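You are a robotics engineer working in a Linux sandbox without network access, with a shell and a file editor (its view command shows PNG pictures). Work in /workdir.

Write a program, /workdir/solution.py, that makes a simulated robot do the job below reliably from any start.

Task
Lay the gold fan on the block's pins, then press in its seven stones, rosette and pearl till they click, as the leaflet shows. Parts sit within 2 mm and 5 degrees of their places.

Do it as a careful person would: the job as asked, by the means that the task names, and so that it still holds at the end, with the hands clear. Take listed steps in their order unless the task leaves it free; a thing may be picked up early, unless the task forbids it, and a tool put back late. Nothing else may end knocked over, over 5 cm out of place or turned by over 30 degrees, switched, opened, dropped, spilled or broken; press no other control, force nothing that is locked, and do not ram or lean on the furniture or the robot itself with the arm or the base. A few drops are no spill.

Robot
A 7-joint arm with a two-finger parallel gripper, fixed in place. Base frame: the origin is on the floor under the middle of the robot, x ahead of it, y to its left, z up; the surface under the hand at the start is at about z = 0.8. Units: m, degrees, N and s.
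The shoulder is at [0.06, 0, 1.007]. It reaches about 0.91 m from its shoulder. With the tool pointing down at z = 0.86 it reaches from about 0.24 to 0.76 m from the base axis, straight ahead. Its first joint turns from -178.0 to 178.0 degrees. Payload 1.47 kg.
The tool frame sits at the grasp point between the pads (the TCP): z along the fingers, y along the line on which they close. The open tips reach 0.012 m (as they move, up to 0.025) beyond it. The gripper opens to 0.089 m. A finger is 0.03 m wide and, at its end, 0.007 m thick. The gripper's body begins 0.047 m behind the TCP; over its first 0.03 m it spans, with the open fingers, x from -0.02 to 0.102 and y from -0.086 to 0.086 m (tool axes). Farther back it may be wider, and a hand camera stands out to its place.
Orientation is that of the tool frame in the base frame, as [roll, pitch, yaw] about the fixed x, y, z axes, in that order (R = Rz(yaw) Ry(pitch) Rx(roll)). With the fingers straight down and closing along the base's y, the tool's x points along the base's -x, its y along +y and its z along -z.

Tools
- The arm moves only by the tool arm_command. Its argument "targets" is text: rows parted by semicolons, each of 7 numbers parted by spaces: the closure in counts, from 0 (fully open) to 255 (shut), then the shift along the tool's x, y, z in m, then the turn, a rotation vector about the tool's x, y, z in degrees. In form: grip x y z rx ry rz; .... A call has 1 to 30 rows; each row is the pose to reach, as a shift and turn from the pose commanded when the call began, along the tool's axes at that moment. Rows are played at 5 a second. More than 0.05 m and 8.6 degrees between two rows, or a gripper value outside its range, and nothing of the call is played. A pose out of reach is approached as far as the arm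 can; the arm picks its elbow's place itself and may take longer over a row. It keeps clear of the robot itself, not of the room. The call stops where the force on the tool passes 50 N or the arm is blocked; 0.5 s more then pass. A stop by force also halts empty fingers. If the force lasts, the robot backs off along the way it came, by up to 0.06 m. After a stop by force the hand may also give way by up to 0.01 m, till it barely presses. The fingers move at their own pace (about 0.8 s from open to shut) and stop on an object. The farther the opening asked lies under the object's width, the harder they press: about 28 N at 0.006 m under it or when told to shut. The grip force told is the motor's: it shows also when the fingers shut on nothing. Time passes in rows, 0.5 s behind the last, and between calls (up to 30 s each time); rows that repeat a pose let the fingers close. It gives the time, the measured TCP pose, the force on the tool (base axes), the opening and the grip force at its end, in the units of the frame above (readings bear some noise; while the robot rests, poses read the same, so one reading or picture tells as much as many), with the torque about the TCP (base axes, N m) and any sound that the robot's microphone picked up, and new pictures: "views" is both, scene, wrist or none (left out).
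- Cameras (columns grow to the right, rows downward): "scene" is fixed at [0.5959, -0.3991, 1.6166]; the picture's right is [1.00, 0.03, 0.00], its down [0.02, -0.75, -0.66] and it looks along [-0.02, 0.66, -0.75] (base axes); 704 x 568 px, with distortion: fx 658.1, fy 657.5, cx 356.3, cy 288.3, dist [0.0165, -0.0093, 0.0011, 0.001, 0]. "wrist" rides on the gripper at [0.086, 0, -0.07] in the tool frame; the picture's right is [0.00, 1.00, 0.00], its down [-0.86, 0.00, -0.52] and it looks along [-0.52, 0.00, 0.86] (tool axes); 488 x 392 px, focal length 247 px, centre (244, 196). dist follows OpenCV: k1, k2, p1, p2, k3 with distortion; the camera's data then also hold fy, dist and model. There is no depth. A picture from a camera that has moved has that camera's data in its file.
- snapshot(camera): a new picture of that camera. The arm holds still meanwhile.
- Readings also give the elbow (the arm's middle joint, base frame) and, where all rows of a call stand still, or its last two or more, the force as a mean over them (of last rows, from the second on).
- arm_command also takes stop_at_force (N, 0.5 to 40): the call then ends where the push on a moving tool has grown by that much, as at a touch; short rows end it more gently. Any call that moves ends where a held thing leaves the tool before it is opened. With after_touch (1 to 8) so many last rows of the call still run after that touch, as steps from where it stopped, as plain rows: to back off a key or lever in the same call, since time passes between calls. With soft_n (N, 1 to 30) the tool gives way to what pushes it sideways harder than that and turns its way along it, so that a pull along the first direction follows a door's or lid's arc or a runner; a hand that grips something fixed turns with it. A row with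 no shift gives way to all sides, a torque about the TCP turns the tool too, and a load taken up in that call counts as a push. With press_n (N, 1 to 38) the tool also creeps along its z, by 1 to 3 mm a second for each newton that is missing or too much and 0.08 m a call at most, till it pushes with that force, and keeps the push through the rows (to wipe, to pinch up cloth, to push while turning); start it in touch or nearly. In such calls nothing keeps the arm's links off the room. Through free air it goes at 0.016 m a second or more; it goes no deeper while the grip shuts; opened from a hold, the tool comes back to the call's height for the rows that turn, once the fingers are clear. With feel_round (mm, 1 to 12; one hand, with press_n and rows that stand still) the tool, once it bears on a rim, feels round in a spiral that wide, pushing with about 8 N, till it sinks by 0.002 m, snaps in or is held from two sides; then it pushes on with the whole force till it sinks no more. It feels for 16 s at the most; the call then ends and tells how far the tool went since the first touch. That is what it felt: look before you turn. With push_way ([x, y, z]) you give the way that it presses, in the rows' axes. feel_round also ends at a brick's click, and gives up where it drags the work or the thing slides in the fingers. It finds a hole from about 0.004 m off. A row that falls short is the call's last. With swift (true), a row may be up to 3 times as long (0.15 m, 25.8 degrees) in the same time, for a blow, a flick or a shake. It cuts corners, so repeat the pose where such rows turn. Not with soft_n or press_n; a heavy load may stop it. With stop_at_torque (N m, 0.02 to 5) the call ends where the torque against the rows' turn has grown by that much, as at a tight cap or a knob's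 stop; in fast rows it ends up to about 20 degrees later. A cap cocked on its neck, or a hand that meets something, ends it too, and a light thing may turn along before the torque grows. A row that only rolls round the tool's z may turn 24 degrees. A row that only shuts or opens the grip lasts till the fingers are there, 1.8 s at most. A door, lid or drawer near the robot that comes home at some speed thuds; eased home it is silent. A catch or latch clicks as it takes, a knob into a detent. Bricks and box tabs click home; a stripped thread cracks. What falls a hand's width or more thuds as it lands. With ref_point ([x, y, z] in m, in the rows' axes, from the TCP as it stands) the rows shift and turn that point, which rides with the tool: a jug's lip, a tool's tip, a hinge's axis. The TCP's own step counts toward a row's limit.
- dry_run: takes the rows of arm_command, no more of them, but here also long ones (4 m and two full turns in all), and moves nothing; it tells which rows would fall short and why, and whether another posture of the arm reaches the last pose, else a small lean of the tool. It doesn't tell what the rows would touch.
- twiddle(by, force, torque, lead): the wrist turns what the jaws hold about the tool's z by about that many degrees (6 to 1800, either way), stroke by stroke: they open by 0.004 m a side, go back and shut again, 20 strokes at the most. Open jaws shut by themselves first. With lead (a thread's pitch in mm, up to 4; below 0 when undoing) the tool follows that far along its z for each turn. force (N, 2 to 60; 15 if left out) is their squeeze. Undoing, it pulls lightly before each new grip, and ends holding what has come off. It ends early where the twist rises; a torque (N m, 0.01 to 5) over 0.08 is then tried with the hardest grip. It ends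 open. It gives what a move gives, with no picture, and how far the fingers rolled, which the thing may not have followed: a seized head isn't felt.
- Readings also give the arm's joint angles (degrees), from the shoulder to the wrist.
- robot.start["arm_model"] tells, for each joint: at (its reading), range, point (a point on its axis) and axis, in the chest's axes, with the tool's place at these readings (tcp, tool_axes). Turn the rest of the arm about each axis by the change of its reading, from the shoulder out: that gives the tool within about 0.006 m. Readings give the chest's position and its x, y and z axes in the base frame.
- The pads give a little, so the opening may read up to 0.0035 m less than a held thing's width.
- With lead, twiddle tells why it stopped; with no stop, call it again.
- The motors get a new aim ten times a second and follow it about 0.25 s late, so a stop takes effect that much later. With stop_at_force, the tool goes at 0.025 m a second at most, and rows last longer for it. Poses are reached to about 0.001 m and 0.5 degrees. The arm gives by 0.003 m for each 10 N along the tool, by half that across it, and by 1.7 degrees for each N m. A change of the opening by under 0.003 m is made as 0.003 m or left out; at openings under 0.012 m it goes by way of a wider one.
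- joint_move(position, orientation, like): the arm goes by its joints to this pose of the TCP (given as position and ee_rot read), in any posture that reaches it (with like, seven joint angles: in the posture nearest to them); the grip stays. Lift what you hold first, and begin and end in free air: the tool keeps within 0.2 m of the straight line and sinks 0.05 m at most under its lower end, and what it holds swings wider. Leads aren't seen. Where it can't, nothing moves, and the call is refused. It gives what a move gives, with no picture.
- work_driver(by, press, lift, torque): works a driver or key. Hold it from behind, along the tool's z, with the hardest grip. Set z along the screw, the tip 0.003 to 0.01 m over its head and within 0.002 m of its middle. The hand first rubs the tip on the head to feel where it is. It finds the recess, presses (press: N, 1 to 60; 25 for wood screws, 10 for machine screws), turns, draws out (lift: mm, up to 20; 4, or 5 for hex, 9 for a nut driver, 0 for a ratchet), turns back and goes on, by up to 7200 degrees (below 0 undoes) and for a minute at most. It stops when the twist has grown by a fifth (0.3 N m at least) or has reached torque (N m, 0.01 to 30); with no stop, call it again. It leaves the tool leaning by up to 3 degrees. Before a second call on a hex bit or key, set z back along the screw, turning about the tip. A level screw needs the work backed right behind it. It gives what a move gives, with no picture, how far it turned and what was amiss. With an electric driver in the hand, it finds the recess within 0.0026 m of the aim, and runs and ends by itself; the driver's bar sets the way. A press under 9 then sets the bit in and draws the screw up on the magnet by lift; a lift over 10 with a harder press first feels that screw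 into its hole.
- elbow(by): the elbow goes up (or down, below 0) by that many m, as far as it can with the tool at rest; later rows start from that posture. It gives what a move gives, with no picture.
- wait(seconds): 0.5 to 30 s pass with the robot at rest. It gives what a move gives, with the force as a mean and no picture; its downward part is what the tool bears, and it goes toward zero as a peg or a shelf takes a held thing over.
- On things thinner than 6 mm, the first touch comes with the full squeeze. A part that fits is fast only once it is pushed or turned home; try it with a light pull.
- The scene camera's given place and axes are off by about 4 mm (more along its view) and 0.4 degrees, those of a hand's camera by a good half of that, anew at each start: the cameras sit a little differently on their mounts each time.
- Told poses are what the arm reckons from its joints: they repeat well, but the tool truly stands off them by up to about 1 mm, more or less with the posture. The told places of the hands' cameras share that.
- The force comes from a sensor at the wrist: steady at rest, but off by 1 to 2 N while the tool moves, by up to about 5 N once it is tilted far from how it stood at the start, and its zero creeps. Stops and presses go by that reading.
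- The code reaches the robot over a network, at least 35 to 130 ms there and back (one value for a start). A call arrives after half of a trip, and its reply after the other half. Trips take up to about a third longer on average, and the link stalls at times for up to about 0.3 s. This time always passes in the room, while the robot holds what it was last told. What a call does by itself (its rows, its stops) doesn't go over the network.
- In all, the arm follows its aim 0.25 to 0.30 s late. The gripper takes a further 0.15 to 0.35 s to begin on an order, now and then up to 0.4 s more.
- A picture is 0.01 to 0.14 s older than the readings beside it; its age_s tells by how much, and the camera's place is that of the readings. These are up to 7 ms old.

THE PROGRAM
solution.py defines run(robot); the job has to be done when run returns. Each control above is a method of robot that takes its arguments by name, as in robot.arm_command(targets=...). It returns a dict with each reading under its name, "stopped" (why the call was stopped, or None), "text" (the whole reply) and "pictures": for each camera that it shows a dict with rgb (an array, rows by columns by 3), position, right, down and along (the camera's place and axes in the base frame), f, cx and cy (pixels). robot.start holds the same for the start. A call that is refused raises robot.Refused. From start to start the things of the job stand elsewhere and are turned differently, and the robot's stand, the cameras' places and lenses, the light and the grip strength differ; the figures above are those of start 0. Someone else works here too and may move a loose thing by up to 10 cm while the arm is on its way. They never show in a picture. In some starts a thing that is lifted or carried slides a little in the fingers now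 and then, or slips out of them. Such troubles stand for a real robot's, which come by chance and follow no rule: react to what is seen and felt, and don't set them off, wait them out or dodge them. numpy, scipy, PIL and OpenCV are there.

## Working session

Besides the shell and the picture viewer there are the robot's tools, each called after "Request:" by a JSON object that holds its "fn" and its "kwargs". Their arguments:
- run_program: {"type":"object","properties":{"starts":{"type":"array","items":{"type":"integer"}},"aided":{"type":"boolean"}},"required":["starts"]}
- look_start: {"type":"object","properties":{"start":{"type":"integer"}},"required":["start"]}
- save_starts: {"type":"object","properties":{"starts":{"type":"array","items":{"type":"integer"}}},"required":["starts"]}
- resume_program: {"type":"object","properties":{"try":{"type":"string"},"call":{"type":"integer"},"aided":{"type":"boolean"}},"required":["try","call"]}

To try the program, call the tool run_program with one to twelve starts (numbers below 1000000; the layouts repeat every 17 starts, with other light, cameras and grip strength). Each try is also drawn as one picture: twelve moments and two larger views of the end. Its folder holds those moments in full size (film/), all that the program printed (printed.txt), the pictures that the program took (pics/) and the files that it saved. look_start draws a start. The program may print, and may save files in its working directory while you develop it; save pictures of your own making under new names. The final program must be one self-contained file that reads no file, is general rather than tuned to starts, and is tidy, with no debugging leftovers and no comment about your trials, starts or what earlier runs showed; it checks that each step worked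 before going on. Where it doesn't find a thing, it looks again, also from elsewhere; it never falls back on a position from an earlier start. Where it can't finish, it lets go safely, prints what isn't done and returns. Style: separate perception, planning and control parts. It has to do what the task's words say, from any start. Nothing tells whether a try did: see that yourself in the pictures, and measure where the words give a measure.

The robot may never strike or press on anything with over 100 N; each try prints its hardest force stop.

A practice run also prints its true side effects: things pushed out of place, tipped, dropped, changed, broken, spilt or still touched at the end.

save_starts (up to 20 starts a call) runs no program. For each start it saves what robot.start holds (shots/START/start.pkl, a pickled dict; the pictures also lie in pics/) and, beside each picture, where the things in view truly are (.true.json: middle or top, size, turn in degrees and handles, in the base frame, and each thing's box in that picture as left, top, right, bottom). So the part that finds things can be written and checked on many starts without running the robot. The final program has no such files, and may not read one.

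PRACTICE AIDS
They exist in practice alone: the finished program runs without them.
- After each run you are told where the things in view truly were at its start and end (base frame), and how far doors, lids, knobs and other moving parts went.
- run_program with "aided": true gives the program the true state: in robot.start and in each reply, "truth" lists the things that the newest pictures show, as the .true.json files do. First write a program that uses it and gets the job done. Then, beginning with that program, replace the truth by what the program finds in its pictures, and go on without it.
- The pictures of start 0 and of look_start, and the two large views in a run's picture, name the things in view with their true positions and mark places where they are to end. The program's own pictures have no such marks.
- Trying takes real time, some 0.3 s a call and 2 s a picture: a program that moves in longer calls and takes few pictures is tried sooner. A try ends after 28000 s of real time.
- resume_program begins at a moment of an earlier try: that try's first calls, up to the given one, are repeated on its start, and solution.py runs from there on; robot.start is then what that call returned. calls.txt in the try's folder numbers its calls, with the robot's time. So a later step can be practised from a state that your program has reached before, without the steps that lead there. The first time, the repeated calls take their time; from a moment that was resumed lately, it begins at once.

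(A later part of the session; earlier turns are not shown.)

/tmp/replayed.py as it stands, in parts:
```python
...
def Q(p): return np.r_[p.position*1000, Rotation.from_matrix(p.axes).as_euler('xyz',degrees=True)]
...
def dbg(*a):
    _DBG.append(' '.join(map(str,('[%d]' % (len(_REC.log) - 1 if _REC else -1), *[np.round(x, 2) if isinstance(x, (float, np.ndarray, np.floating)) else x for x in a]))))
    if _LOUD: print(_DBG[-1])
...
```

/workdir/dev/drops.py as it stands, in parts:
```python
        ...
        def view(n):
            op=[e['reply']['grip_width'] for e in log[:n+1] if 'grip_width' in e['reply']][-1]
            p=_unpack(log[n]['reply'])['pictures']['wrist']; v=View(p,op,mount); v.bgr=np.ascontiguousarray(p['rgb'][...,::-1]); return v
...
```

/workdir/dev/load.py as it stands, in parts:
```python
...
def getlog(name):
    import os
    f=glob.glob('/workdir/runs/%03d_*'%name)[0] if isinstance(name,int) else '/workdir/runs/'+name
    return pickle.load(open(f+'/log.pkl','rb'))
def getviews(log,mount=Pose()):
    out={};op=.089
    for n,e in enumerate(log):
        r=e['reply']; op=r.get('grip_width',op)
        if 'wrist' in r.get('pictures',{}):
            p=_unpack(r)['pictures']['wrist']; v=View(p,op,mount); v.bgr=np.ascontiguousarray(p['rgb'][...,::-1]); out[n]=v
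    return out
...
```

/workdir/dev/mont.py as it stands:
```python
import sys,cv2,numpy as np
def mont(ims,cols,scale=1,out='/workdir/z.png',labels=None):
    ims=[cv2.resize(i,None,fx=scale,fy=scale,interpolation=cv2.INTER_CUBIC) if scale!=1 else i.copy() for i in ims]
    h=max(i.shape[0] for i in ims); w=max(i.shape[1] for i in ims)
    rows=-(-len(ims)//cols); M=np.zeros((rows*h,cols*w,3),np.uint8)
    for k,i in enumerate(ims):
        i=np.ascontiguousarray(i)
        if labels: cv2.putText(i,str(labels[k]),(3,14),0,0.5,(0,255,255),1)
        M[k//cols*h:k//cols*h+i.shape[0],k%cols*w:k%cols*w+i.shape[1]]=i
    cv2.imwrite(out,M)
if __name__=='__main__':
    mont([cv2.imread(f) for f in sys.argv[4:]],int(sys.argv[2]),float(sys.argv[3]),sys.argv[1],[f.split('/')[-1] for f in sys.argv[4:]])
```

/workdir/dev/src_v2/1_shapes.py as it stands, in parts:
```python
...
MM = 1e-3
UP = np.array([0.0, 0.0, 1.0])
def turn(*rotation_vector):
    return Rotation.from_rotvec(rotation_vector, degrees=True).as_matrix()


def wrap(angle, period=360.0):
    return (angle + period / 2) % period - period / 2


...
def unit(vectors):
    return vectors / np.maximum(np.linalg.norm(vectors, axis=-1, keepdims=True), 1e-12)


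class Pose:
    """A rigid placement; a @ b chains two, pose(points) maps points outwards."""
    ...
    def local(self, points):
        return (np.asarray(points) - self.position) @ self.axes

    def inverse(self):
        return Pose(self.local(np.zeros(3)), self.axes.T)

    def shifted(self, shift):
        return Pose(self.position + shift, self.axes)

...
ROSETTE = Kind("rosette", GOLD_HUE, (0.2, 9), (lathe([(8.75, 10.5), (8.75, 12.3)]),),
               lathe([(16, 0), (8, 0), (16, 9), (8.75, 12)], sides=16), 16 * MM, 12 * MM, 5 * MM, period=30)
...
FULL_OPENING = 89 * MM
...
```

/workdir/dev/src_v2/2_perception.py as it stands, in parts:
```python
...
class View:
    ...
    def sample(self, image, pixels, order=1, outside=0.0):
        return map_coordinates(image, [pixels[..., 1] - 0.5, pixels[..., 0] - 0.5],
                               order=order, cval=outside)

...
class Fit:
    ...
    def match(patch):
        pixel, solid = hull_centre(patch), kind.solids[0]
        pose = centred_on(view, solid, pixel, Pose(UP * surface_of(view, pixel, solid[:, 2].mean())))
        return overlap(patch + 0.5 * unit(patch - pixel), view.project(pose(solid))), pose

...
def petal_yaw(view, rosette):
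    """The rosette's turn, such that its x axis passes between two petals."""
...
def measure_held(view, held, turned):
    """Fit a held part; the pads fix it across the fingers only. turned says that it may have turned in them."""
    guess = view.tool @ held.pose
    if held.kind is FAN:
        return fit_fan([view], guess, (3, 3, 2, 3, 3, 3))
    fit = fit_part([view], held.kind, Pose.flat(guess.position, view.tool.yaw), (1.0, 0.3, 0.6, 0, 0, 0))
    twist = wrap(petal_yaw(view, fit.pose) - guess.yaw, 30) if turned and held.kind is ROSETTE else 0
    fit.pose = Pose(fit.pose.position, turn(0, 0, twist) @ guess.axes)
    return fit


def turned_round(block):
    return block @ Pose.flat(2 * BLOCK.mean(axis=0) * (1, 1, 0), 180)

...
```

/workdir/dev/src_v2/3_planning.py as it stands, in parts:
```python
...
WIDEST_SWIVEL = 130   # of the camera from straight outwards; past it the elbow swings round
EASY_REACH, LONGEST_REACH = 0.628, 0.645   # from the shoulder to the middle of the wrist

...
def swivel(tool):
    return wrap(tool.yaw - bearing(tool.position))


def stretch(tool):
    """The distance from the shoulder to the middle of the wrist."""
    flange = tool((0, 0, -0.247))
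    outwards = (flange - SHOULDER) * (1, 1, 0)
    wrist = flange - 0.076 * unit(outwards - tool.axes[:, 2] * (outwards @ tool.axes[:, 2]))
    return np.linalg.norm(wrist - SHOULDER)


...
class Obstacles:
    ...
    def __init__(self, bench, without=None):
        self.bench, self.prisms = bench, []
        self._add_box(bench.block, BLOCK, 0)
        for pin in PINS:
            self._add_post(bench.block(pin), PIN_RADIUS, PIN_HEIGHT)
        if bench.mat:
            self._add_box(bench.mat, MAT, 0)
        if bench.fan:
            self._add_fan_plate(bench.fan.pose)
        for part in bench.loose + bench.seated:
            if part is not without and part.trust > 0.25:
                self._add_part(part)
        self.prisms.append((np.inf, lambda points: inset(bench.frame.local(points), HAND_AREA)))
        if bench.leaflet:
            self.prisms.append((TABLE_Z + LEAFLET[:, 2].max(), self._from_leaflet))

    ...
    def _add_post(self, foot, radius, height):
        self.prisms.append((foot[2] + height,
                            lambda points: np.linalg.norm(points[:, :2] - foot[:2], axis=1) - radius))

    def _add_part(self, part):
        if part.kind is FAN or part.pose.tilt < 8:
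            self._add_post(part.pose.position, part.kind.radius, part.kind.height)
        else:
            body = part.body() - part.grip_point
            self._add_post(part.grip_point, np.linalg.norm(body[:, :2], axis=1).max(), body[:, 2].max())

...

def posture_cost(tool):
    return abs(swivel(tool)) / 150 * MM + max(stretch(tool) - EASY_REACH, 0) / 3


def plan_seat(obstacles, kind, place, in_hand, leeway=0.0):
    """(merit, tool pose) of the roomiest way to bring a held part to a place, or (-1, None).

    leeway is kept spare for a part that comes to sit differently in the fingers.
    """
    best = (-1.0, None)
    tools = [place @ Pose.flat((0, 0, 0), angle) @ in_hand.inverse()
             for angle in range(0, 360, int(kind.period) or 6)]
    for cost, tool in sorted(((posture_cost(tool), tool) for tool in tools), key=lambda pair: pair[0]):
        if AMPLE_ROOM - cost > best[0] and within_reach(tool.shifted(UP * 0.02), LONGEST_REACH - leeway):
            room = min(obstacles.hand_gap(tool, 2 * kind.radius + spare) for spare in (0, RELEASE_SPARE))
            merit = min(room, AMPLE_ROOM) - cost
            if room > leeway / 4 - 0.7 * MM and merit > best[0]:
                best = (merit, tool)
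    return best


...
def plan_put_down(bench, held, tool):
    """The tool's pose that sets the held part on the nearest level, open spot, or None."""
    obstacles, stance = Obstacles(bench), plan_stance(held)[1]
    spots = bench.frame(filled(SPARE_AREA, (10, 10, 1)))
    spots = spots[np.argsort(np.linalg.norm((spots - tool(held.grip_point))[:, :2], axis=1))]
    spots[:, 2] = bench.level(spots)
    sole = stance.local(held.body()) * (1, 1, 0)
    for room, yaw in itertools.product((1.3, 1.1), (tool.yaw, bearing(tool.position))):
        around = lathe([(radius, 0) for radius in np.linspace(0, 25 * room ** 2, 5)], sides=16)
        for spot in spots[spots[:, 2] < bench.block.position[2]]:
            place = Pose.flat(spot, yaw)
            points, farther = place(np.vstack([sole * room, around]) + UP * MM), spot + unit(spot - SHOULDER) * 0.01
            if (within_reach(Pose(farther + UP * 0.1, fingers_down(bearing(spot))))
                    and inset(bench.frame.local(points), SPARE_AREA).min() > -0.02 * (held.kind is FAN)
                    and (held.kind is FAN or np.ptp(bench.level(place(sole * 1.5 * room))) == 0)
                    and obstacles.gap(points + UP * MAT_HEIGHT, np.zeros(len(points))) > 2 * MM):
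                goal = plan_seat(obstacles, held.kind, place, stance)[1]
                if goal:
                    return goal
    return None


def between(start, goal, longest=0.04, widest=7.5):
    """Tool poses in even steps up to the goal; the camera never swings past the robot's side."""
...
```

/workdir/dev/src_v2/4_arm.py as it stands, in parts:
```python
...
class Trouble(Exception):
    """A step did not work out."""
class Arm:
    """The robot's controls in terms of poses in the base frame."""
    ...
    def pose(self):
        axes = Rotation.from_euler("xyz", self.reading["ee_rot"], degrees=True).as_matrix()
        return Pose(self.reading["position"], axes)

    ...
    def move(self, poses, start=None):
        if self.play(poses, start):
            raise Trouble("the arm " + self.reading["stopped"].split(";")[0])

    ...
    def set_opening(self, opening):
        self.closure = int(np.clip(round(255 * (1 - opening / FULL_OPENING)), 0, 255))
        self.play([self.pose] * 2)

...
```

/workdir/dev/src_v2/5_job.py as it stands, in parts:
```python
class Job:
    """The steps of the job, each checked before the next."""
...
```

View /workdir/z.png

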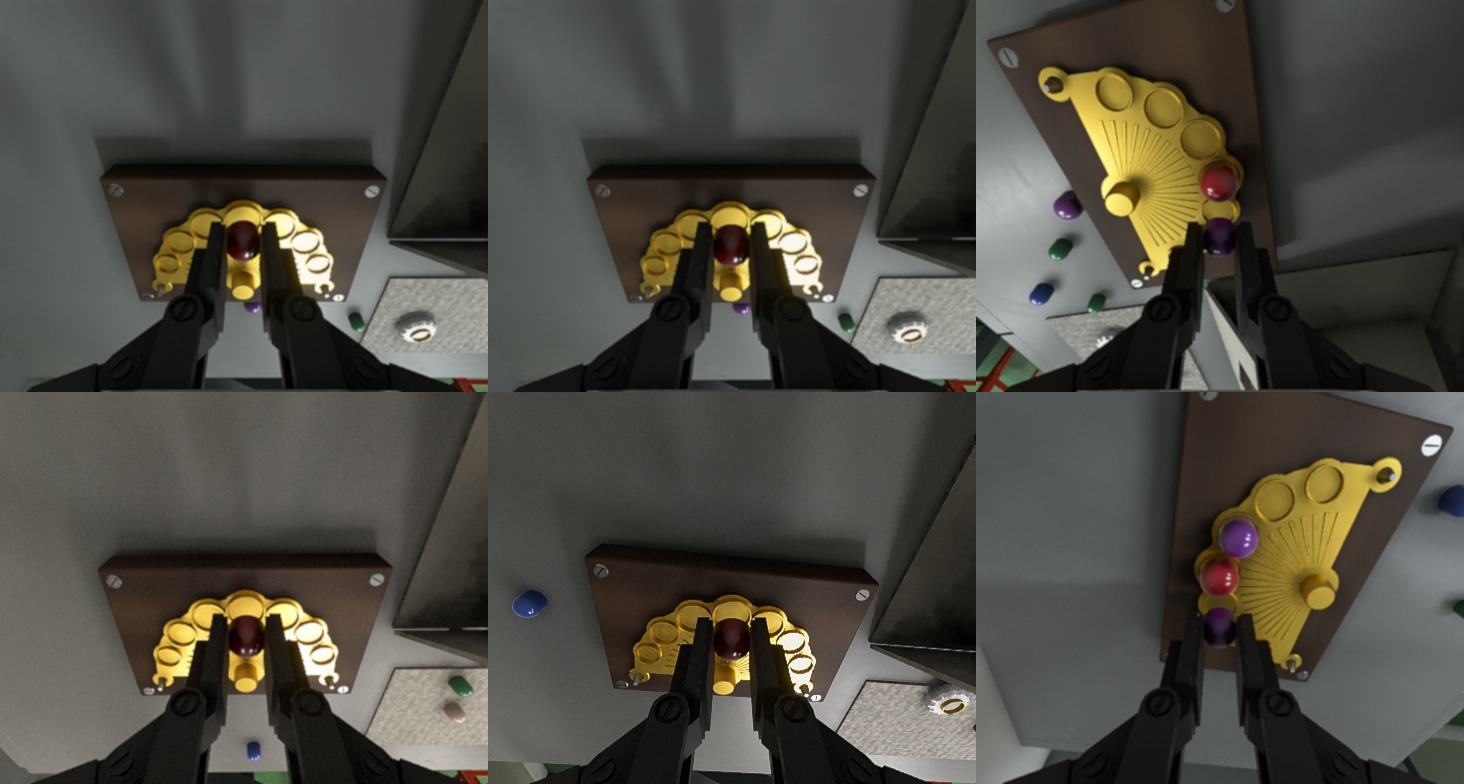

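```bash
cd /workdir && cat > /tmp/a.py <<'E'
import glob,re,numpy as np
np.set_printoptions(suppress=True,precision=2,linewidth=200)
rows=[]
for f in sorted(glob.glob('runs/02[1-4]_*/dbg.txt')):
    kind=None;cur=None
    for l in open(f):
        m=re.match(r'\[\d+\] (\w+)( stone)? 2 ',l)
        if m: kind=m.group(1)
        if '] held' in l:
            a,b=[np.array(x.split(),float) for x in re.findall(r'\[([^\]]*)\]',l)[1:3]]
            cur=[f[5:16],kind,b-a,l.split()[-2:]]
        if '] fan [' in l and cur: cur.append(np.array(re.findall(r'\[([^\]]*)\]',l)[1].split(),float))
        if '] high' in l and cur: cur.append(float(l.split()[2])); rows.append(cur); cur=None
import collections
by=collections.defaultdict(list)
for r in rows: by[r[1]].append(np.r_[r[2],r[4][:2],r[5]])
for k,v in by.items():
    v=np.array(v); print(k,len(v),'median',np.median(v,0),'mad',1.48*np.median(abs(v-np.median(v,0)),0))
for r in rows:
    if abs(r[2][0])>0.95 or r[5]>1: print(*r)
E
python3 /tmp/a.py
```

```text
red 16 median [-0.24 -0.02 -0.38 -0.21 -0.34  0.49] mad [0.16 0.13 0.12 0.31 0.27 0.36]
purple 30 median [-0.04  0.01 -0.23  0.07  0.11  0.2 ] mad [0.17 0.05 0.07 0.49 0.2  0.24]
blue 30 median [-0.21 -0.02 -0.27 -0.28  0.17  0.27] mad [0.25 0.07 0.07 0.7  0.69 0.21]
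green 30 median [-0.31 -0.03 -0.15 -0.26  0.07  0.12] mad [0.16 0.07 0.1  0.47 0.3  0.24]
rosette 15 median [-0.31 -0.03 -0.1   0.07  0.02  0.23] mad [0.3  0.18 0.09 0.4  0.25 0.12]
pearl 15 median [-0.58  0.01 -0.22  0.17  0.04  0.34] mad [0.25 0.03 0.1  0.58 0.58 0.15]
023_start30 pearl [-1.01 -0.01 -0.37] ['0.52', '15'] [-0.35  0.81  0.08] -0.44
023_start34 blue [-1.5  -0.03 -0.62] ['0.73', '24'] [-0.    0.55  0.19] -0.12
024_start35 red [-0.79  0.19 -0.46] ['0.77', '33'] [-0.62 -0.46  0.09] 2.07
024_start35 rosette [-1.06  0.25 -0.69] ['0.99', '71'] [-1.34 -0.23  0.31] -0.37
024_start37 purple [ 0.99 -0.08  0.05] ['0.7', '26'] [-0.71  0.26  0.14] 1.32
024_start38 blue [ 1.02 -0.11  0.13] ['0.6', '18'] [0.95 0.47 0.26] 1.36
024_start41 red [ 1.27 -0.02  0.6 ] ['0.89', '34'] [-0.06 -0.47  0.07] 3.34
024_start43 red [-0.03 -0.04 -0.46] ['0.8', '35'] [-1.03 -0.48  0.12] 1.98
```

```bash
cd /workdir && cat > /tmp/a.py <<'E'
import sys; sys.path.insert(0,'/workdir/dev')
exec(open('/workdir/dev/load.py').read())
log=getlog('024_start39')
for n in list(range(249,257))+list(range(264,271)):
    e=log[n]; r=e['reply']; print(n,e['name'],r.get('position'),r.get('ee_rot'),r.get('grip_width'),r.get('stopped'))
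V=getviews(log)
for n in (254,269): print(Q(V[n].tool))
E
python3 /tmp/a.py
```

```text
249 arm_command [0.7116, 0.189, 0.8586] [179.7, 0.0, 0.3] 0.0255 None
250 snapshot None None None None
251 arm_command [0.7105, 0.1888, 0.8473] [-179.8, 0.0, -0.2] 0.0255 None
252 arm_command [0.7107, 0.1889, 0.8324] [-179.8, 0.0, -0.2] 0.0255 None
253 arm_command [0.7107, 0.1888, 0.8324] [-179.8, 0.0, -0.2] 0.0137 None
254 snapshot None None None None
255 arm_command [0.7102, 0.1889, 0.8447] [-179.8, 0.0, -0.2] 0.0137 None
256 arm_command [0.7109, 0.1889, 0.8563] [-179.8, 0.0, -0.2] 0.0137 None
264 arm_command [0.7121, 0.1881, 0.8584] [-179.8, -0.2, -0.2] 0.0252 None
265 snapshot None None None None
266 arm_command [0.7113, 0.1889, 0.8478] [179.7, 0.2, -0.2] 0.0252 None
267 arm_command [0.7112, 0.1886, 0.8324] [179.7, 0.2, -0.2] 0.0252 None
268 arm_command [0.7112, 0.1885, 0.8335] [179.7, 0.2, -0.2] 0.0137 None
269 snapshot None None None None
270 arm_command [0.7115, 0.1879, 0.8455] [179.8, -0.1, -0.1] 0.0137 None
[ 710.56  188.38  831.99 -179.77   -0.01   -0.2 ]
[711.29 188.23 833.6  179.68   0.13  -0.15]
```

```bash
cd /workdir && python3 - <<'E'
import re
def sub(f,a,b):
    s=open(f).read(); assert s.count(a)==1,(f,a,s.count(a)); open(f,'w').write(s.replace(a,b))
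sub('src/3_planning.py','''        for part in bench.loose + bench.seated:
            if part is not without and part.trust > 0.25:
                self._add_part(part)
''','''        for part in bench.loose:
            if part is not without and part.trust > 0.25:
                self._add_part(part)
        for part in bench.seated:   # these are fast, so the hand may pass closer over them
            self._add_post(part.pose.position, part.kind.radius, part.kind.height - 1 * MM)
''')
sub('src/3_planning.py','''def posture_cost(tool):
    return abs(swivel(tool)) / 150 * MM + max(stretch(tool) - EASY_REACH, 0) / 3
''','''def posture_cost(tool, best_swivel=0):
    return abs(abs(swivel(tool)) - best_swivel) / 150 * MM + max(stretch(tool) - EASY_REACH, 0) / 3
''')
sub('src/3_planning.py','''def plan_seat(obstacles, kind, place, in_hand, leeway=0.0):''','''def plan_seat(obstacles, kind, place, in_hand, leeway=0.0, best_swivel=SEAT_SWIVEL):''')
sub('src/3_planning.py','''sorted(((posture_cost(tool), tool) for tool in tools), key''','''sorted(((posture_cost(tool, best_swivel), tool) for tool in tools), key''')
sub('src/3_planning.py','''plan_seat(obstacles, held.kind, place, stance)[1]''','''plan_seat(obstacles, held.kind, place, stance, best_swivel=0)[1]''')
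sub('src/3_planning.py','''EASY_REACH, LONGEST_REACH =''','''SEAT_SWIVEL = 75      # from the side, the camera sees most of the fan's top edge
EASY_REACH, LONGEST_REACH =''')
sub('src/2_perception.py','''    twist = wrap(petal_yaw(view, fit.pose) - guess.yaw, 30) if turned and held.kind is ROSETTE else 0
    fit.pose = Pose(fit.pose.position, turn(0, 0, twist) @ guess.axes)
    return fit
''','''    twist = wrap(petal_yaw(view, fit.pose) - guess.yaw, 30) if turned and held.kind is ROSETTE else 0
    # A part that has slid down the pads looks as if it had moved towards the camera's side.
    ray, forward = unit(fit.pose.position - view.camera.position), view.tool.axes[:, 0]
    drift = max((fit.pose.position - guess.position) @ forward, 0)
    fit.pose = Pose(fit.pose.position - ray * drift / (ray @ forward), turn(0, 0, twist) @ guess.axes)
    return fit
''')
E
cat > dev/job7.py <<'E'

_plain_run = run
def run(robot):
    import random
    rnd = random.Random(int(robot.start['position'][0]*1e6))
    victims = set(rnd.sample(range(10), 4)); state = dict(step=-1)
    follow, attempt = Arm.follow, Job.attempt
    def my_attempt(self, step):
        state['job'] = self; state['step'] = len(self.bench.seated) if self.bench else -1
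        return attempt(self, step)
    def my_follow(self, waypoints, longest=0.045):
        job = state['job']
        rows = [row for a, b in zip([self.pose, *waypoints], waypoints) for row in between(a, b, longest)]
        if not (job.held and state['step'] in victims and len(rows) > 8):
            return follow(self, waypoints, longest)
        victims.discard(state['step'])
        k = rnd.choice([rnd.randrange(1, len(rows) - 2), rnd.randrange(max(len(rows) - 9, 1), len(rows) - 2)])
        while k > 20:
            self.move(rows[:15]); rows = rows[15:]; k -= 15
        st = self.pose.inverse(); txt = []
        op = int(255*(1-(self.opening+.008)/FULL_OPENING))
        for i, p in enumerate(rows[:k+3]):
            s = st @ p
            txt.append(' '.join([str(255 if i < k else op)] + ['%.5f' % x for x in (*s.position, *Rotation.from_matrix(s.axes).as_rotvec(degrees=True))]))
        self.reading = robot.arm_command(targets='; '.join(txt)); self.closure = op
        follow(self, [self.pose.shifted(UP*.015)]); self.set_opening(0)
        dbg('DROP', job.held.kind.name, self.pose(job.held.pose.position)*1000, job.bench.block.local(self.pose(job.held.pose.position))*1000)
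        raise Trouble('test drop of ' + job.held.kind.name)
    Arm.follow, Job.attempt = my_follow, my_attempt
    _plain_run(robot)
    r = robot.snapshot(camera='wrist')
    T = r.get('truth'); T = T if isinstance(T, list) or T is None else T['things']
    print([(t['name'][:3], t.get('tilt')) for t in T or []])
E
python3 dev/build.py job=dev/job7.py
```

```text
1780 lines
```

Request:
{"fn": "run_program", "kwargs": {"starts": [47,48,49,50,51,52,53,54], "aided": true}}

```text
start 47: the program ran to its end; ended at 525 s after 289 calls; force stops 0; side effects: none; picture: runs/025_start47/film.png
truly, at the start (base frame, m): fan setting middle [0.341, 0.481, 0.807], turned 173.0 degrees; green stone middle [0.519, 0.316, 0.81], turned -95.0 degrees; blue stone middle [0.408, 0.302, 0.807], turned 157.0 degrees; purple stone middle [0.553, 0.286, 0.811], turned -14.0 degrees; red stone middle [0.698, 0.139, 0.808], turned -112.0 degrees; purple stone middle [0.632, 0.139, 0.808], turned 156.0 degrees; blue stone middle [0.657, 0.223, 0.807], turned 49.0 degrees; green stone middle [0.452, 0.367, 0.81], turned -113.0 degrees; rosette middle [0.522, 0.209, 0.806], turned -122.0 degrees; pearl middle [0.404, 0.36, 0.808], turned 176.0 degrees
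truly, at the end (base frame, m): fan setting middle [0.438, 0.566, 0.827], turned -45.0 degrees; green stone middle [0.467, 0.525, 0.83], turned -69.0 degrees; blue stone middle [0.473, 0.546, 0.83], turned -147.0 degrees; purple stone middle [0.469, 0.567, 0.831], turned 113.0 degrees; red stone middle [0.458, 0.585, 0.831], turned -79.0 degrees; purple stone middle [0.44, 0.597, 0.831], turned 4.0 degrees; blue stone middle [0.418, 0.601, 0.83], turned 39.0 degrees; green stone middle [0.425, 0.585, 0.829], turned -7.0 degrees; rosette middle [0.522, 0.209, 0.806], turned -122.0 degrees; pearl middle [0.404, 0.36, 0.808], turned 176.0 degrees; leaflet middle [0.709, 0.407, 0.933], turned -46.0 degrees; clamp nut middle [0.17, 0.856, 0.877], turned -45.0 degrees; pouring funnel middle [0.103, 0.812, 0.893], turned -45.0 degrees
truly, parts that move: left low cupboard door turns from 0 (shut) to 108 (open) degrees: 0 at the start, 0 to 0 on the way, 0 at the end; right low cupboard door turns from 0 (shut) to 108 (open) degrees: 0 at the start, 0 to 0 on the way, 0 at the end
Trouble: test drop of purple stone.
Trouble: test drop of green stone.
Trouble: test drop of green stone.
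Trouble: the green stone is not where it was.
Trouble: the green stone cannot be gripped where it lies.
Trouble: the fingers closed to 0 mm instead of on the green stone.
Trouble: the fingers closed to 0 mm instead of on the green stone.
Trouble: the fingers closed to 0 mm instead of on the green stone.
Trouble: the fingers closed to 0 mm instead of on the green stone.
Trouble: the fingers closed to 0 mm instead of on the green stone.
Trouble: the fingers closed to 0 mm instead of on the green stone.
Trouble: the fingers closed to 0 mm instead of on the green stone.
Trouble: the arm stopped in row 3: the held thing left the tool.
Not done: green stone, rosette, pearl.
[('fan', 0), ('gre', 0), ('blu', 0), ('pur', 0), ('red', 0), ('pur', 0), ('blu', 0), ('gre', 90), ('ros', 0), ('pea', 16), ('lea', 0), ('cla', 0)]

start 48: the program ran to its end; ended at 731 s after 407 calls; force stops 0; side effects: none; picture: runs/025_start48/film.png
truly, at the start (base frame, m): fan setting middle [0.285, 0.336, 0.807], turned -155.0 degrees; green stone middle [0.518, 0.123, 0.81], turned -39.0 degrees; blue stone middle [0.744, -0.02, 0.807], turned -77.0 degrees; purple stone middle [0.658, -0.01, 0.808], turned 58.0 degrees; red stone middle [0.484, 0.047, 0.808], turned 89.0 degrees; purple stone middle [0.533, 0.007, 0.808], turned -159.0 degrees; blue stone middle [0.591, 0.042, 0.81], turned 26.0 degrees; green stone middle [0.374, 0.292, 0.807], turned 120.0 degrees; rosette middle [0.471, 0.229, 0.808], turned -1.0 degrees; pearl middle [0.582, -0.053, 0.807], turned -147.0 degrees; leaflet middle [0.724, 0.193, 0.933], turned -45.0 degrees
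truly, at the end (base frame, m): fan setting middle [0.438, 0.354, 0.827], turned -45.0 degrees; green stone middle [0.467, 0.313, 0.83], turned 13.0 degrees; blue stone middle [0.418, 0.388, 0.83], turned -75.0 degrees; purple stone middle [0.439, 0.385, 0.831], turned 64.0 degrees; red stone middle [0.457, 0.373, 0.831], turned -159.0 degrees; purple stone middle [0.469, 0.355, 0.831], turned -36.0 degrees; blue stone middle [0.473, 0.334, 0.83], turned 103.0 degrees; green stone middle [0.397, 0.383, 0.83], turned 47.0 degrees; rosette middle [0.421, 0.336, 0.834], turned -135.0 degrees; pearl middle [0.421, 0.336, 0.844], turned 61.0 degrees; leaflet middle [0.724, 0.193, 0.933], turned -45.0 degrees; clamp nut middle [0.17, 0.643, 0.877], turned -45.0 degrees; pouring funnel middle [0.103, 0.6, 0.893], turned -45.0 degrees
truly, parts that move: left low cupboard door turns from 0 (shut) to 108 (open) degrees: 0 at the start, 0 to 0 on the way, 0 at the end; right low cupboard door turns from 0 (shut) to 108 (open) degrees: 0 at the start, 0 to 0 on the way, 0 at the end
Trouble: test drop of fan.
Trouble: test drop of purple stone.
Trouble: test drop of green stone.
Trouble: test drop of pearl.
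Done: the fan lies on its pins and all nine parts are pressed home.
[('fan', 0), ('gre', 0), ('blu', 0), ('pur', 0), ('red', 0), ('pur', 0), ('blu', 0), ('gre', 0), ('ros', 0), ('pea', 0), ('lea', 0), ('pou', 0)]

start 49: the program ran to its end; ended at 1083 s after 628 calls; force stops 0; side effects: none; picture: runs/025_start49/film.png
truly, at the start (base frame, m): fan setting middle [0.282, 0.428, 0.807], turned 126.0 degrees; green stone middle [0.59, 0.097, 0.807], turned 119.0 degrees; blue stone middle [0.365, 0.218, 0.807], turned 75.0 degrees; purple stone middle [0.638, 0.124, 0.808], turned -73.0 degrees; red stone middle [0.42, 0.324, 0.811], turned 58.0 degrees; purple stone middle [0.621, 0.179, 0.808], turned 2.0 degrees; blue stone middle [0.421, 0.174, 0.807], turned -34.0 degrees; green stone middle [0.509, 0.277, 0.81], turned -133.0 degrees; rosette middle [0.352, 0.338, 0.806], turned 57.0 degrees; pearl middle [0.469, 0.268, 0.81], turned 172.0 degrees
truly, at the end (base frame, m): fan setting middle [0.367, 0.494, 0.827], turned -45.0 degrees; green stone middle [0.59, 0.097, 0.807], turned 119.0 degrees; blue stone middle [0.365, 0.218, 0.807], turned 75.0 degrees; purple stone middle [0.551, 0.212, 0.811], turned -163.0 degrees; red stone middle [0.386, 0.514, 0.831], turned 151.0 degrees; purple stone middle [0.398, 0.496, 0.832], turned 7.0 degrees; blue stone middle [0.421, 0.174, 0.807], turned -34.0 degrees; green stone middle [0.509, 0.277, 0.81], turned -133.0 degrees; rosette middle [0.352, 0.338, 0.806], turned 57.0 degrees; pearl middle [0.469, 0.268, 0.81], turned 172.0 degrees; leaflet middle [0.639, 0.351, 0.933], turned -46.0 degrees
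truly, parts that move: left low cupboard door turns from 0 (shut) to 108 (open) degrees: 0 at the start, 0 to 0 on the way, 0 at the end; right low cupboard door turns from 0 (shut) to 108 (open) degrees: 0 at the start, 0 to 0 on the way, 0 at the end
Trouble: test drop of fan.
Trouble: test drop of purple stone.
Trouble: the purple stone could not be taken up well.
Trouble: the purple stone could not be taken up well.
Trouble: the purple stone could not be taken up well.
Trouble: the purple stone could not be taken up well.
Trouble: the purple stone could not be taken up well.
Trouble: the purple stone could not be taken up well.
Trouble: the purple stone could not be taken up well.
Trouble: the purple stone could not be taken up well.
Trouble: the purple stone could not be taken up well.
Not done: purple stone, purple stone, blue stone, blue stone, green stone, green stone, rosette, pearl.
[('fan', 0), ('gre', 0), ('blu', 0), ('pur', 0), ('red', 0), ('pur', 0), ('blu', 0), ('gre', 0), ('ros', 0), ('pea', 0), ('lea', 0)]

start 50: the program ran to its end; ended at 479 s after 299 calls; force stops 0; side effects: none; picture: runs/025_start50/film.png
truly, at the start (base frame, m): fan setting middle [0.232, 0.404, 0.807], turned -17.0 degrees; green stone middle [0.48, 0.181, 0.81], turned 117.0 degrees; blue stone middle [0.433, 0.12, 0.809], turned -7.0 degrees; purple stone middle [0.62, 0.012, 0.808], turned -7.0 degrees; red stone middle [0.618, 0.072, 0.808], turned -57.0 degrees; purple stone middle [0.375, 0.294, 0.808], turned 18.0 degrees; blue stone middle [0.527, 0.08, 0.81], turned 142.0 degrees; green stone middle [0.468, 0.253, 0.81], turned -137.0 degrees; rosette middle [0.427, 0.201, 0.809], turned -117.0 degrees; pearl middle [0.426,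 0.264, 0.81], turned 83.0 degrees; leaflet middle [0.653, 0.264, 0.933], turned -45.0 degrees
truly, at the end (base frame, m): fan setting middle [0.368, 0.424, 0.827], turned -45.0 degrees; green stone middle [0.48, 0.181, 0.81], turned 117.0 degrees; blue stone middle [0.403, 0.404, 0.83], turned 87.0 degrees; purple stone middle [0.369, 0.456, 0.831], turned 126.0 degrees; red stone middle [0.387, 0.444, 0.831], turned 72.0 degrees; purple stone middle [0.399, 0.426, 0.831], turned 99.0 degrees; blue stone middle [0.358, 0.386, 0.827], turned -32.0 degrees; green stone middle [0.468, 0.253, 0.81], turned -137.0 degrees; rosette middle [0.427, 0.201, 0.809], turned -117.0 degrees; pearl middle [0.426, 0.264, 0.81], turned 83.0 degrees; leaflet middle [0.653, 0.264, 0.933], turned -45.0 degrees
truly, parts that move: left low cupboard door turns from 0 (shut) to 108 (open) degrees: 0 at the start, 0 to 0 on the way, 0 at the end; right low cupboard door turns from 0 (shut) to 108 (open) degrees: 0 at the start, 0 to 0 on the way, 0 at the end
Trouble: test drop of fan.
Trouble: test drop of blue stone.
Trouble: test drop of blue stone.
Trouble: the arm stopped in row 2: the held thing left the tool.
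Trouble: the fingers closed to 0 mm instead of on the blue stone.
Trouble: the arm stopped in row 2: the held thing left the tool.
Trouble: the fingers closed to 0 mm instead of on the blue stone.
Trouble: the arm stopped in row 2: the held thing left the tool.
Trouble: the fingers closed to 0 mm instead of on the blue stone.
Trouble: the fingers closed to 0 mm instead of on the blue stone.
Trouble: the arm stopped in row 2: the held thing left the tool.
Trouble: the arm stopped in row 2: the held thing left the tool.
Not done: blue stone, green stone, green stone, rosette, pearl.
[('fan', 0), ('gre', 0), ('blu', 0), ('pur', 0), ('red', 0), ('pur', 0), ('blu', 0), ('gre', 0), ('ros', 0), ('pea', 0), ('lea', 0)]

start 51: the program ran to its end; ended at 1074 s after 657 calls; force stops 0; side effects: none; picture: runs/025_start51/film.png
truly, at the start (base frame, m): fan setting middle [0.453, 0.337, 0.807], turned 142.0 degrees; green stone middle [0.533, 0.274, 0.807], turned 145.0 degrees; blue stone middle [0.71, 0.008, 0.809], turned 30.0 degrees; purple stone middle [0.526, 0.164, 0.808], turned 24.0 degrees; red stone middle [0.547, 0.24, 0.808], turned 131.0 degrees; purple stone middle [0.668, 0.07, 0.811], turned 106.0 degrees; blue stone middle [0.702, 0.145, 0.81], turned 46.0 degrees; green stone middle [0.734, -0.03, 0.807], turned -108.0 degrees; rosette middle [0.727, 0.081, 0.809], turned 105.0 degrees; pearl middle [0.663, 0.16, 0.81], turned -28.0 degrees
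truly, at the end (base frame, m): green stone middle [0.533, 0.274, 0.807], turned 145.0 degrees; blue stone middle [0.67, 0.063, 0.81], turned 81.0 degrees; green stone middle [0.734, -0.03, 0.807], turned -108.0 degrees; rosette middle [0.727, 0.081, 0.809], turned 105.0 degrees; pearl middle [0.663, 0.16, 0.81], turned -28.0 degrees; leaflet middle [0.83, 0.229, 0.933], turned -45.0 degrees
truly, parts that move: left low cupboard door turns from 0 (shut) to 108 (open) degrees: 0 at the start, 0 to 0 on the way, 0 at the end; right low cupboard door turns from 0 (shut) to 108 (open) degrees: 0 at the start, 0 to 0 on the way, 0 at the end
Trouble: test drop of blue stone.
Trouble: the blue stone could not be taken up well.
Trouble: the blue stone could not be taken up well.
Trouble: the blue stone could not be taken up well.
Trouble: the blue stone could not be taken up well.
Trouble: the blue stone could not be taken up well.
Trouble: the blue stone could not be taken up well.
Trouble: the blue stone could not be taken up well.
Trouble: the blue stone could not be taken up well.
Trouble: the blue stone could not be taken up well.
Not done: blue stone, blue stone, green stone, green stone, rosette, pearl.
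[('fan', 0), ('gre', 0), ('blu', 0), ('pur', 0), ('red', 0), ('pur', 0), ('blu', 90), ('gre', 0), ('ros', 0), ('pea', 0), ('lea', 0)]

start 52: the program ran to its end; ended at 510 s after 309 calls; force stops 0; side effects: none; picture: runs/025_start52/film.png
truly, at the start (base frame, m): fan setting middle [0.431, 0.565, 0.807], turned -23.0 degrees; green stone middle [0.695, 0.033, 0.807], turned -55.0 degrees; blue stone middle [0.434, 0.338, 0.807], turned 33.0 degrees; purple stone middle [0.695, 0.22, 0.811], turned -36.0 degrees; red stone middle [0.746, 0.056, 0.808], turned -33.0 degrees; purple stone middle [0.681, 0.269, 0.808], turned 4.0 degrees; blue stone middle [0.527, 0.354, 0.807], turned 8.0 degrees; green stone middle [0.624, 0.294, 0.81], turned 49.0 degrees; rosette middle [0.81, 0.069, 0.806], turned -60.0 degrees; pearl middle [0.607, 0.26, 0.81], turned 68.0 degrees
truly, at the end (base frame, m): fan setting middle [0.545, 0.459, 0.827], turned -45.0 degrees; green stone middle [0.695, 0.033, 0.807], turned -55.0 degrees; blue stone middle [0.579, 0.44, 0.83], turned 88.0 degrees; purple stone middle [0.576, 0.461, 0.831], turned 47.0 degrees; blue stone middle [0.517, 0.339, 0.807], turned -16.0 degrees; green stone middle [0.64, 0.206, 0.81], turned 52.0 degrees; rosette middle [0.81, 0.069, 0.806], turned -60.0 degrees; pearl middle [0.607, 0.26, 0.81], turned 68.0 degrees; leaflet middle [0.83, 0.299, 0.933], turned -45.0 degrees
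truly, parts that move: left low cupboard door turns from 0 (shut) to 108 (open) degrees: 0 at the start, 0 to 0 on the way, 0 at the end; right low cupboard door turns from 0 (shut) to 108 (open) degrees: 0 at the start, 0 to 0 on the way, 0 at the end
Trouble: test drop of red stone.
Trouble: test drop of purple stone.
Trouble: test drop of blue stone.
Trouble: the fingers closed to 0 mm instead of on the blue stone.
Trouble: the fingers closed to 0 mm instead of on the blue stone.
Trouble: the arm stopped in row 2: the held thing left the tool.
Trouble: the blue stone is not where it was.
Trouble: the blue stone is not where it was.
Trouble: the blue stone is not where it was.
Trouble: test drop of blue stone.
Trouble: the arm fell short.
Trouble: the arm fell short.
Trouble: the arm fell short.
Not done: blue stone, green stone, green stone, rosette, pearl.
[('fan', 0), ('gre', 0), ('blu', 0), ('pur', 0), ('red', 0), ('pur', 0), ('blu', 0), ('gre', 0), ('ros', 0), ('pea', 0), ('lea', 0)]

start 53: the program ran to its end; ended at 330 s after 183 calls; force stops 0; side effects: none; picture: runs/025_start53/film.png
truly, at the start (base frame, m): fan setting middle [0.327, 0.51, 0.807], turned 89.0 degrees; green stone middle [0.535, 0.321, 0.81], turned -71.0 degrees; blue stone middle [0.555, 0.352, 0.81], turned 131.0 degrees; purple stone middle [0.683, 0.1, 0.808], turned -78.0 degrees; red stone middle [0.742, 0.094, 0.808], turned 73.0 degrees; purple stone middle [0.539, 0.181, 0.808], turned 141.0 degrees; blue stone middle [0.714, 0.135, 0.807], turned -43.0 degrees; green stone middle [0.444, 0.418, 0.807], turned 149.0 degrees; rosette middle [0.39, 0.369, 0.806], turned 140.0 degrees; pearl middle [0.509, 0.249, 0.807], turned 124.0 degrees
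truly, at the end (base frame, m): fan setting middle [0.474, 0.529, 0.827], turned -45.0 degrees; green stone middle [0.535, 0.321, 0.81], turned -71.0 degrees; blue stone middle [0.509, 0.509, 0.83], turned -44.0 degrees; purple stone middle [0.476, 0.561, 0.831], turned -128.0 degrees; red stone middle [0.494, 0.549, 0.831], turned -89.0 degrees; purple stone middle [0.505, 0.531, 0.831], turned -115.0 degrees; blue stone middle [0.447, 0.544, 0.831], turned 130.0 degrees; green stone middle [0.444, 0.418, 0.807], turned 149.0 degrees; rosette middle [0.39, 0.369, 0.806], turned 140.0 degrees; pearl middle [0.509, 0.249, 0.807], turned 124.0 degrees; leaflet middle [0.748, 0.369, 0.933], turned -47.0 degrees
truly, parts that move: left low cupboard door turns from 0 (shut) to 108 (open) degrees: 0 at the start, 0 to 0 on the way, 0 at the end; right low cupboard door turns from 0 (shut) to 108 (open) degrees: 0 at the start, 0 to 0 on the way, 0 at the end
Trouble: test drop of red stone.
Trouble: test drop of purple stone.
Trouble: test drop of blue stone.
Trouble: there is no clear way.
Trouble: there is no clear way.
Trouble: there is no clear way.
Trouble: there is no clear way.
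Trouble: there is no clear way.
Trouble: there is no clear way.
Trouble: there is no clear way.
Trouble: there is no clear way.
Trouble: there is no clear way.
Not done: blue stone, green stone, green stone, rosette, pearl.
[('fan', 0), ('gre', 0), ('blu', 0), ('pur', 0), ('red', 0), ('pur', 0), ('blu', 90), ('gre', 0), ('ros', 0), ('pea', 0), ('lea', 0)]

start 54: the program ran to its end; ended at 1117 s after 641 calls; force stops 0; side effects: none; picture: runs/025_start54/film.png
truly, at the start (base frame, m): fan setting middle [0.347, 0.493, 0.807], turned 100.0 degrees; green stone middle [0.45, 0.301, 0.807], turned -149.0 degrees; blue stone middle [0.779, 0.104, 0.807], turned 2.0 degrees; purple stone middle [0.577, 0.268, 0.811], turned 162.0 degrees; red stone middle [0.669, 0.219, 0.811], turned 32.0 degrees; purple stone middle [0.515, 0.367, 0.808], turned 5.0 degrees; blue stone middle [0.485, 0.393, 0.807], turned 127.0 degrees; green stone middle [0.404, 0.397, 0.807], turned -50.0 degrees; rosette middle [0.561, 0.321, 0.809], turned -84.0 degrees; pearl middle [0.542, 0.193, 0.807], turned 116.0 degrees
truly, at the end (base frame, m): fan setting middle [0.508, 0.494, 0.827], turned -45.0 degrees; green stone middle [0.45, 0.301, 0.807], turned -149.0 degrees; blue stone middle [0.779, 0.104, 0.807], turned 2.0 degrees; purple stone middle [0.63, 0.205, 0.811], turned 153.0 degrees; red stone middle [0.528, 0.514, 0.831], turned -97.0 degrees; purple stone middle [0.523, 0.468, 0.831], turned 67.0 degrees; blue stone middle [0.485, 0.393, 0.807], turned 127.0 degrees; green stone middle [0.404, 0.397, 0.807], turned -50.0 degrees; rosette middle [0.561, 0.321, 0.809], turned -84.0 degrees; pearl middle [0.542, 0.193, 0.807], turned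 116.0 degrees; leaflet middle [0.788, 0.339, 0.933], turned -46.0 degrees
truly, parts that move: left low cupboard door turns from 0 (shut) to 108 (open) degrees: 0 at the start, 0 to 0 on the way, 0 at the end; right low cupboard door turns from 0 (shut) to 108 (open) degrees: 0 at the start, 0 to 0 on the way, 0 at the end
Trouble: test drop of red stone.
Trouble: test drop of purple stone.
Trouble: the purple stone could not be taken up well.
Trouble: the purple stone could not be taken up well.
Trouble: the purple stone could not be taken up well.
Trouble: the purple stone could not be taken up well.
Trouble: the purple stone could not be taken up well.
Trouble: the purple stone could not be taken up well.
Trouble: the purple stone could not be taken up well.
Trouble: the purple stone could not be taken up well.
Trouble: the purple stone could not be taken up well.
Not done: purple stone, purple stone, blue stone, blue stone, green stone, green stone, rosette, pearl.
[('fan', 0), ('gre', 0), ('blu', 0), ('pur', 0), ('red', 0), ('pur', 0), ('blu', 0), ('gre', 0), ('ros', 0), ('pea', 0), ('lea', 0)]
```

```bash
cd /workdir && for s in 49 51 54; do echo == $s; awk '/DROP/{c++} c>=1' runs/025_start$s/dbg.txt | grep -A22 "DROP \(purple\|blue\)" | head -26; done
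```

```text
== 49
[100] DROP purple stone [397.89 495.36 853.95] [21.23 46.   33.95]
[100] trouble test drop of purple stone
[109] purple stone 1 [638.2  125.21 800.     0.     0.  ] 0.87 66 level 800.0
[111] purple stone 2 [638.18 125.16 800.     0.     0.  ] 0.81 114 level 800.0
[111] grasp [638.18 125.16 830.1   -6.   180.  ] 29.0 False [ 0.   0.  22.3]
[116] spot [551.66 211.53 833.56  -5.8  180.  ] 0.09
[123] purple stone 1 [552.35 212.42 803.     0.     0.  ] 0.75 57 level 803.0
[125] purple stone 2 [552.22 212.37 803.     0.     0.  ] 0.73 102 level 803.0
[125] grasp [552.22 212.37 833.1   -6.   180.  ] 29.0 False [ 0.   0.  22.3]
[130] spot [551.09 211.59 833.06  -6.1  180.  ] 0.03
[137] purple stone 1 [552.47 211.92 803.     0.     0.  ] 0.7 53 level 803.0
[139] purple stone 2 [552.36 211.95 803.     0.     0.  ] 0.7 99 level 803.0
[139] grasp [552.36 211.95 833.1   -6.   180.  ] 29.0 False [ 0.   0.  22.3]
[144] spot [551.64 211.53 833.64  -6.   180.  ] 0.12
[151] purple stone 1 [552.27 212.99 803.     0.     0.  ] 0.66 50 level 803.0
[153] purple stone 2 [552.23 212.96 803.     0.     0.  ] 0.69 97 level 803.0
[153] grasp [552.23 212.96 833.1   -6.   180.  ] 29.0 False [ 0.   0.  22.3]
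[158] spot [551.31 211.56 833.76  -6.1  180.  ] 0.25
[162] trouble the purple stone could not be taken up well
[167] purple stone 1 [551.76 212.75 803.     0.     0.  ] 0.7 53 level 803.0
[169] purple stone 2 [551.59 212.72 803.     0.     0.  ] 0.69 97 level 803.0
[169] grasp [551.59 212.72 833.1    0.   180.  ] 29.0 False [ 0.   0.  22.3]
[174] spot [551.52 211.54 833.02  -5.8  180.  ] 0.35
== 51
[131] DROP blue stone [578.06 368.03 894.88] [39.43 34.5  74.88]
[131] trouble test drop of blue stone
[136] blue stone 1 [709.21   7.42 800.     0.     0.  ] 0.91 60 level 800.0
[138] blue stone 2 [709.76   7.83 814.7  180.   180.  ] 0.56 71 level 800.0
[140] blue stone 2 [709.81   7.8  814.7  180.   180.  ] 0.69 89 level 800.0
[140] grasp [713.05   4.2  829.69 -48.   168.  ] 27.0 False [-0.   0.  23.3]
[145] spot [658.38  61.84 833.56   6.1  154.  ] 142.04
[152] blue stone 1 [669.67  62.25 803.     0.     0.  ] 0.68 45 level 803.0
[154] blue stone 2 [669.77  62.53 803.     0.     0.  ] 0.84 105 level 803.0
[154] grasp [669.77  62.53 833.1    6.   180.  ] 27.0 False [ 0.   0.  22.3]
[159] spot [669.14  62.99 833.05   5.8  180.  ] 0.21
[166] blue stone 1 [668.89  61.75 803.     0.     0.  ] 0.7 46 level 803.0
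[168] blue stone 2 [668.99  62.03 803.     0.     0.  ] 0.81 101 level 803.0
[168] grasp [668.99  62.03 833.1    6.   180.  ] 27.0 False [ 0.   0.  22.3]
[173] spot [668.39  62.92 834.25   5.8  180.  ] 0.11
[180] blue stone 1 [668.84  62.62 803.     0.     0.  ] 0.77 51 level 803.0
[182] blue stone 2 [668.96  62.9  803.     0.     0.  ] 0.85 106 level 803.0
[182] grasp [668.96  62.9  833.1    6.   180.  ] 27.0 False [ 0.   0.  22.3]
[187] spot [669.58  63.04 833.25   5.8  180.  ] 0.03
[191] trouble the blue stone could not be taken up well
[196] blue stone 1 [668.71  62.7  803.     0.     0.  ] 0.68 45 level 803.0
[198] blue stone 2 [668.83  62.89 803.     0.     0.  ] 0.85 106 level 803.0
[198] grasp [668.83  62.89 833.1    6.   180.  ] 27.0 False [ 0.   0.  22.3]
== 54
[115] DROP purple stone [539.63 493.68 859.69] [22.77 44.88 39.69]
[115] trouble test drop of purple stone
[122] purple stone 1 [636.29 204.72 803.     0.     0.  ] 0.7 53 level 803.0
[124] purple stone 2 [636.4  204.62 803.     0.     0.  ] 0.69 97 level 803.0
[124] grasp [636.4  204.62 833.1   18.   180.  ] 29.0 False [ 0.   0.  22.3]
[129] spot [629.88 205.24 833.36  18.4  180.  ] 0.03
[136] purple stone 1 [630.47 206.32 803.     0.     0.  ] 0.7 53 level 803.0
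[138] purple stone 2 [630.37 206.16 803.     0.     0.  ] 0.7 98 level 803.0
[138] grasp [630.37 206.16 833.1   18.   180.  ] 29.0 False [ 0.   0.  22.3]
[143] spot [629.98 205.27 833.57  17.9  180.  ] 0.17
[150] purple stone 1 [630.1  206.59 803.     0.     0.  ] 0.71 54 level 803.0
[152] purple stone 2 [630.13 206.47 803.     0.     0.  ] 0.63 88 level 803.0
[152] grasp [630.13 206.47 833.1   18.   180.  ] 29.0 False [ 0.   0.  22.3]
[157] spot [630.6  205.48 833.35  18.3  180.  ] 0.18
[164] purple stone 1 [630.37 205.92 803.     0.     0.  ] 0.71 54 level 803.0
[166] purple stone 2 [630.36 205.8  803.     0.     0.  ] 0.71 100 level 803.0
[166] grasp [630.36 205.8  833.1   18.   180.  ] 29.0 False [ 0.   0.  22.3]
[171] spot [630.55 205.45 832.73  17.7  180.  ] 0.13
[175] trouble the purple stone could not be taken up well
[180] purple stone 1 [631.17 206.64 803.     0.     0.  ] 0.64 49 level 803.0
[182] purple stone 2 [631.08 206.41 803.     0.     0.  ] 0.62 87 level 803.0
[182] grasp [631.08 206.41 833.1   18.   180.  ] 29.0 False [ 0.   0.  22.3]
[187] spot [630.63 205.48 833.28  17.7  180.  ] 0.38
```

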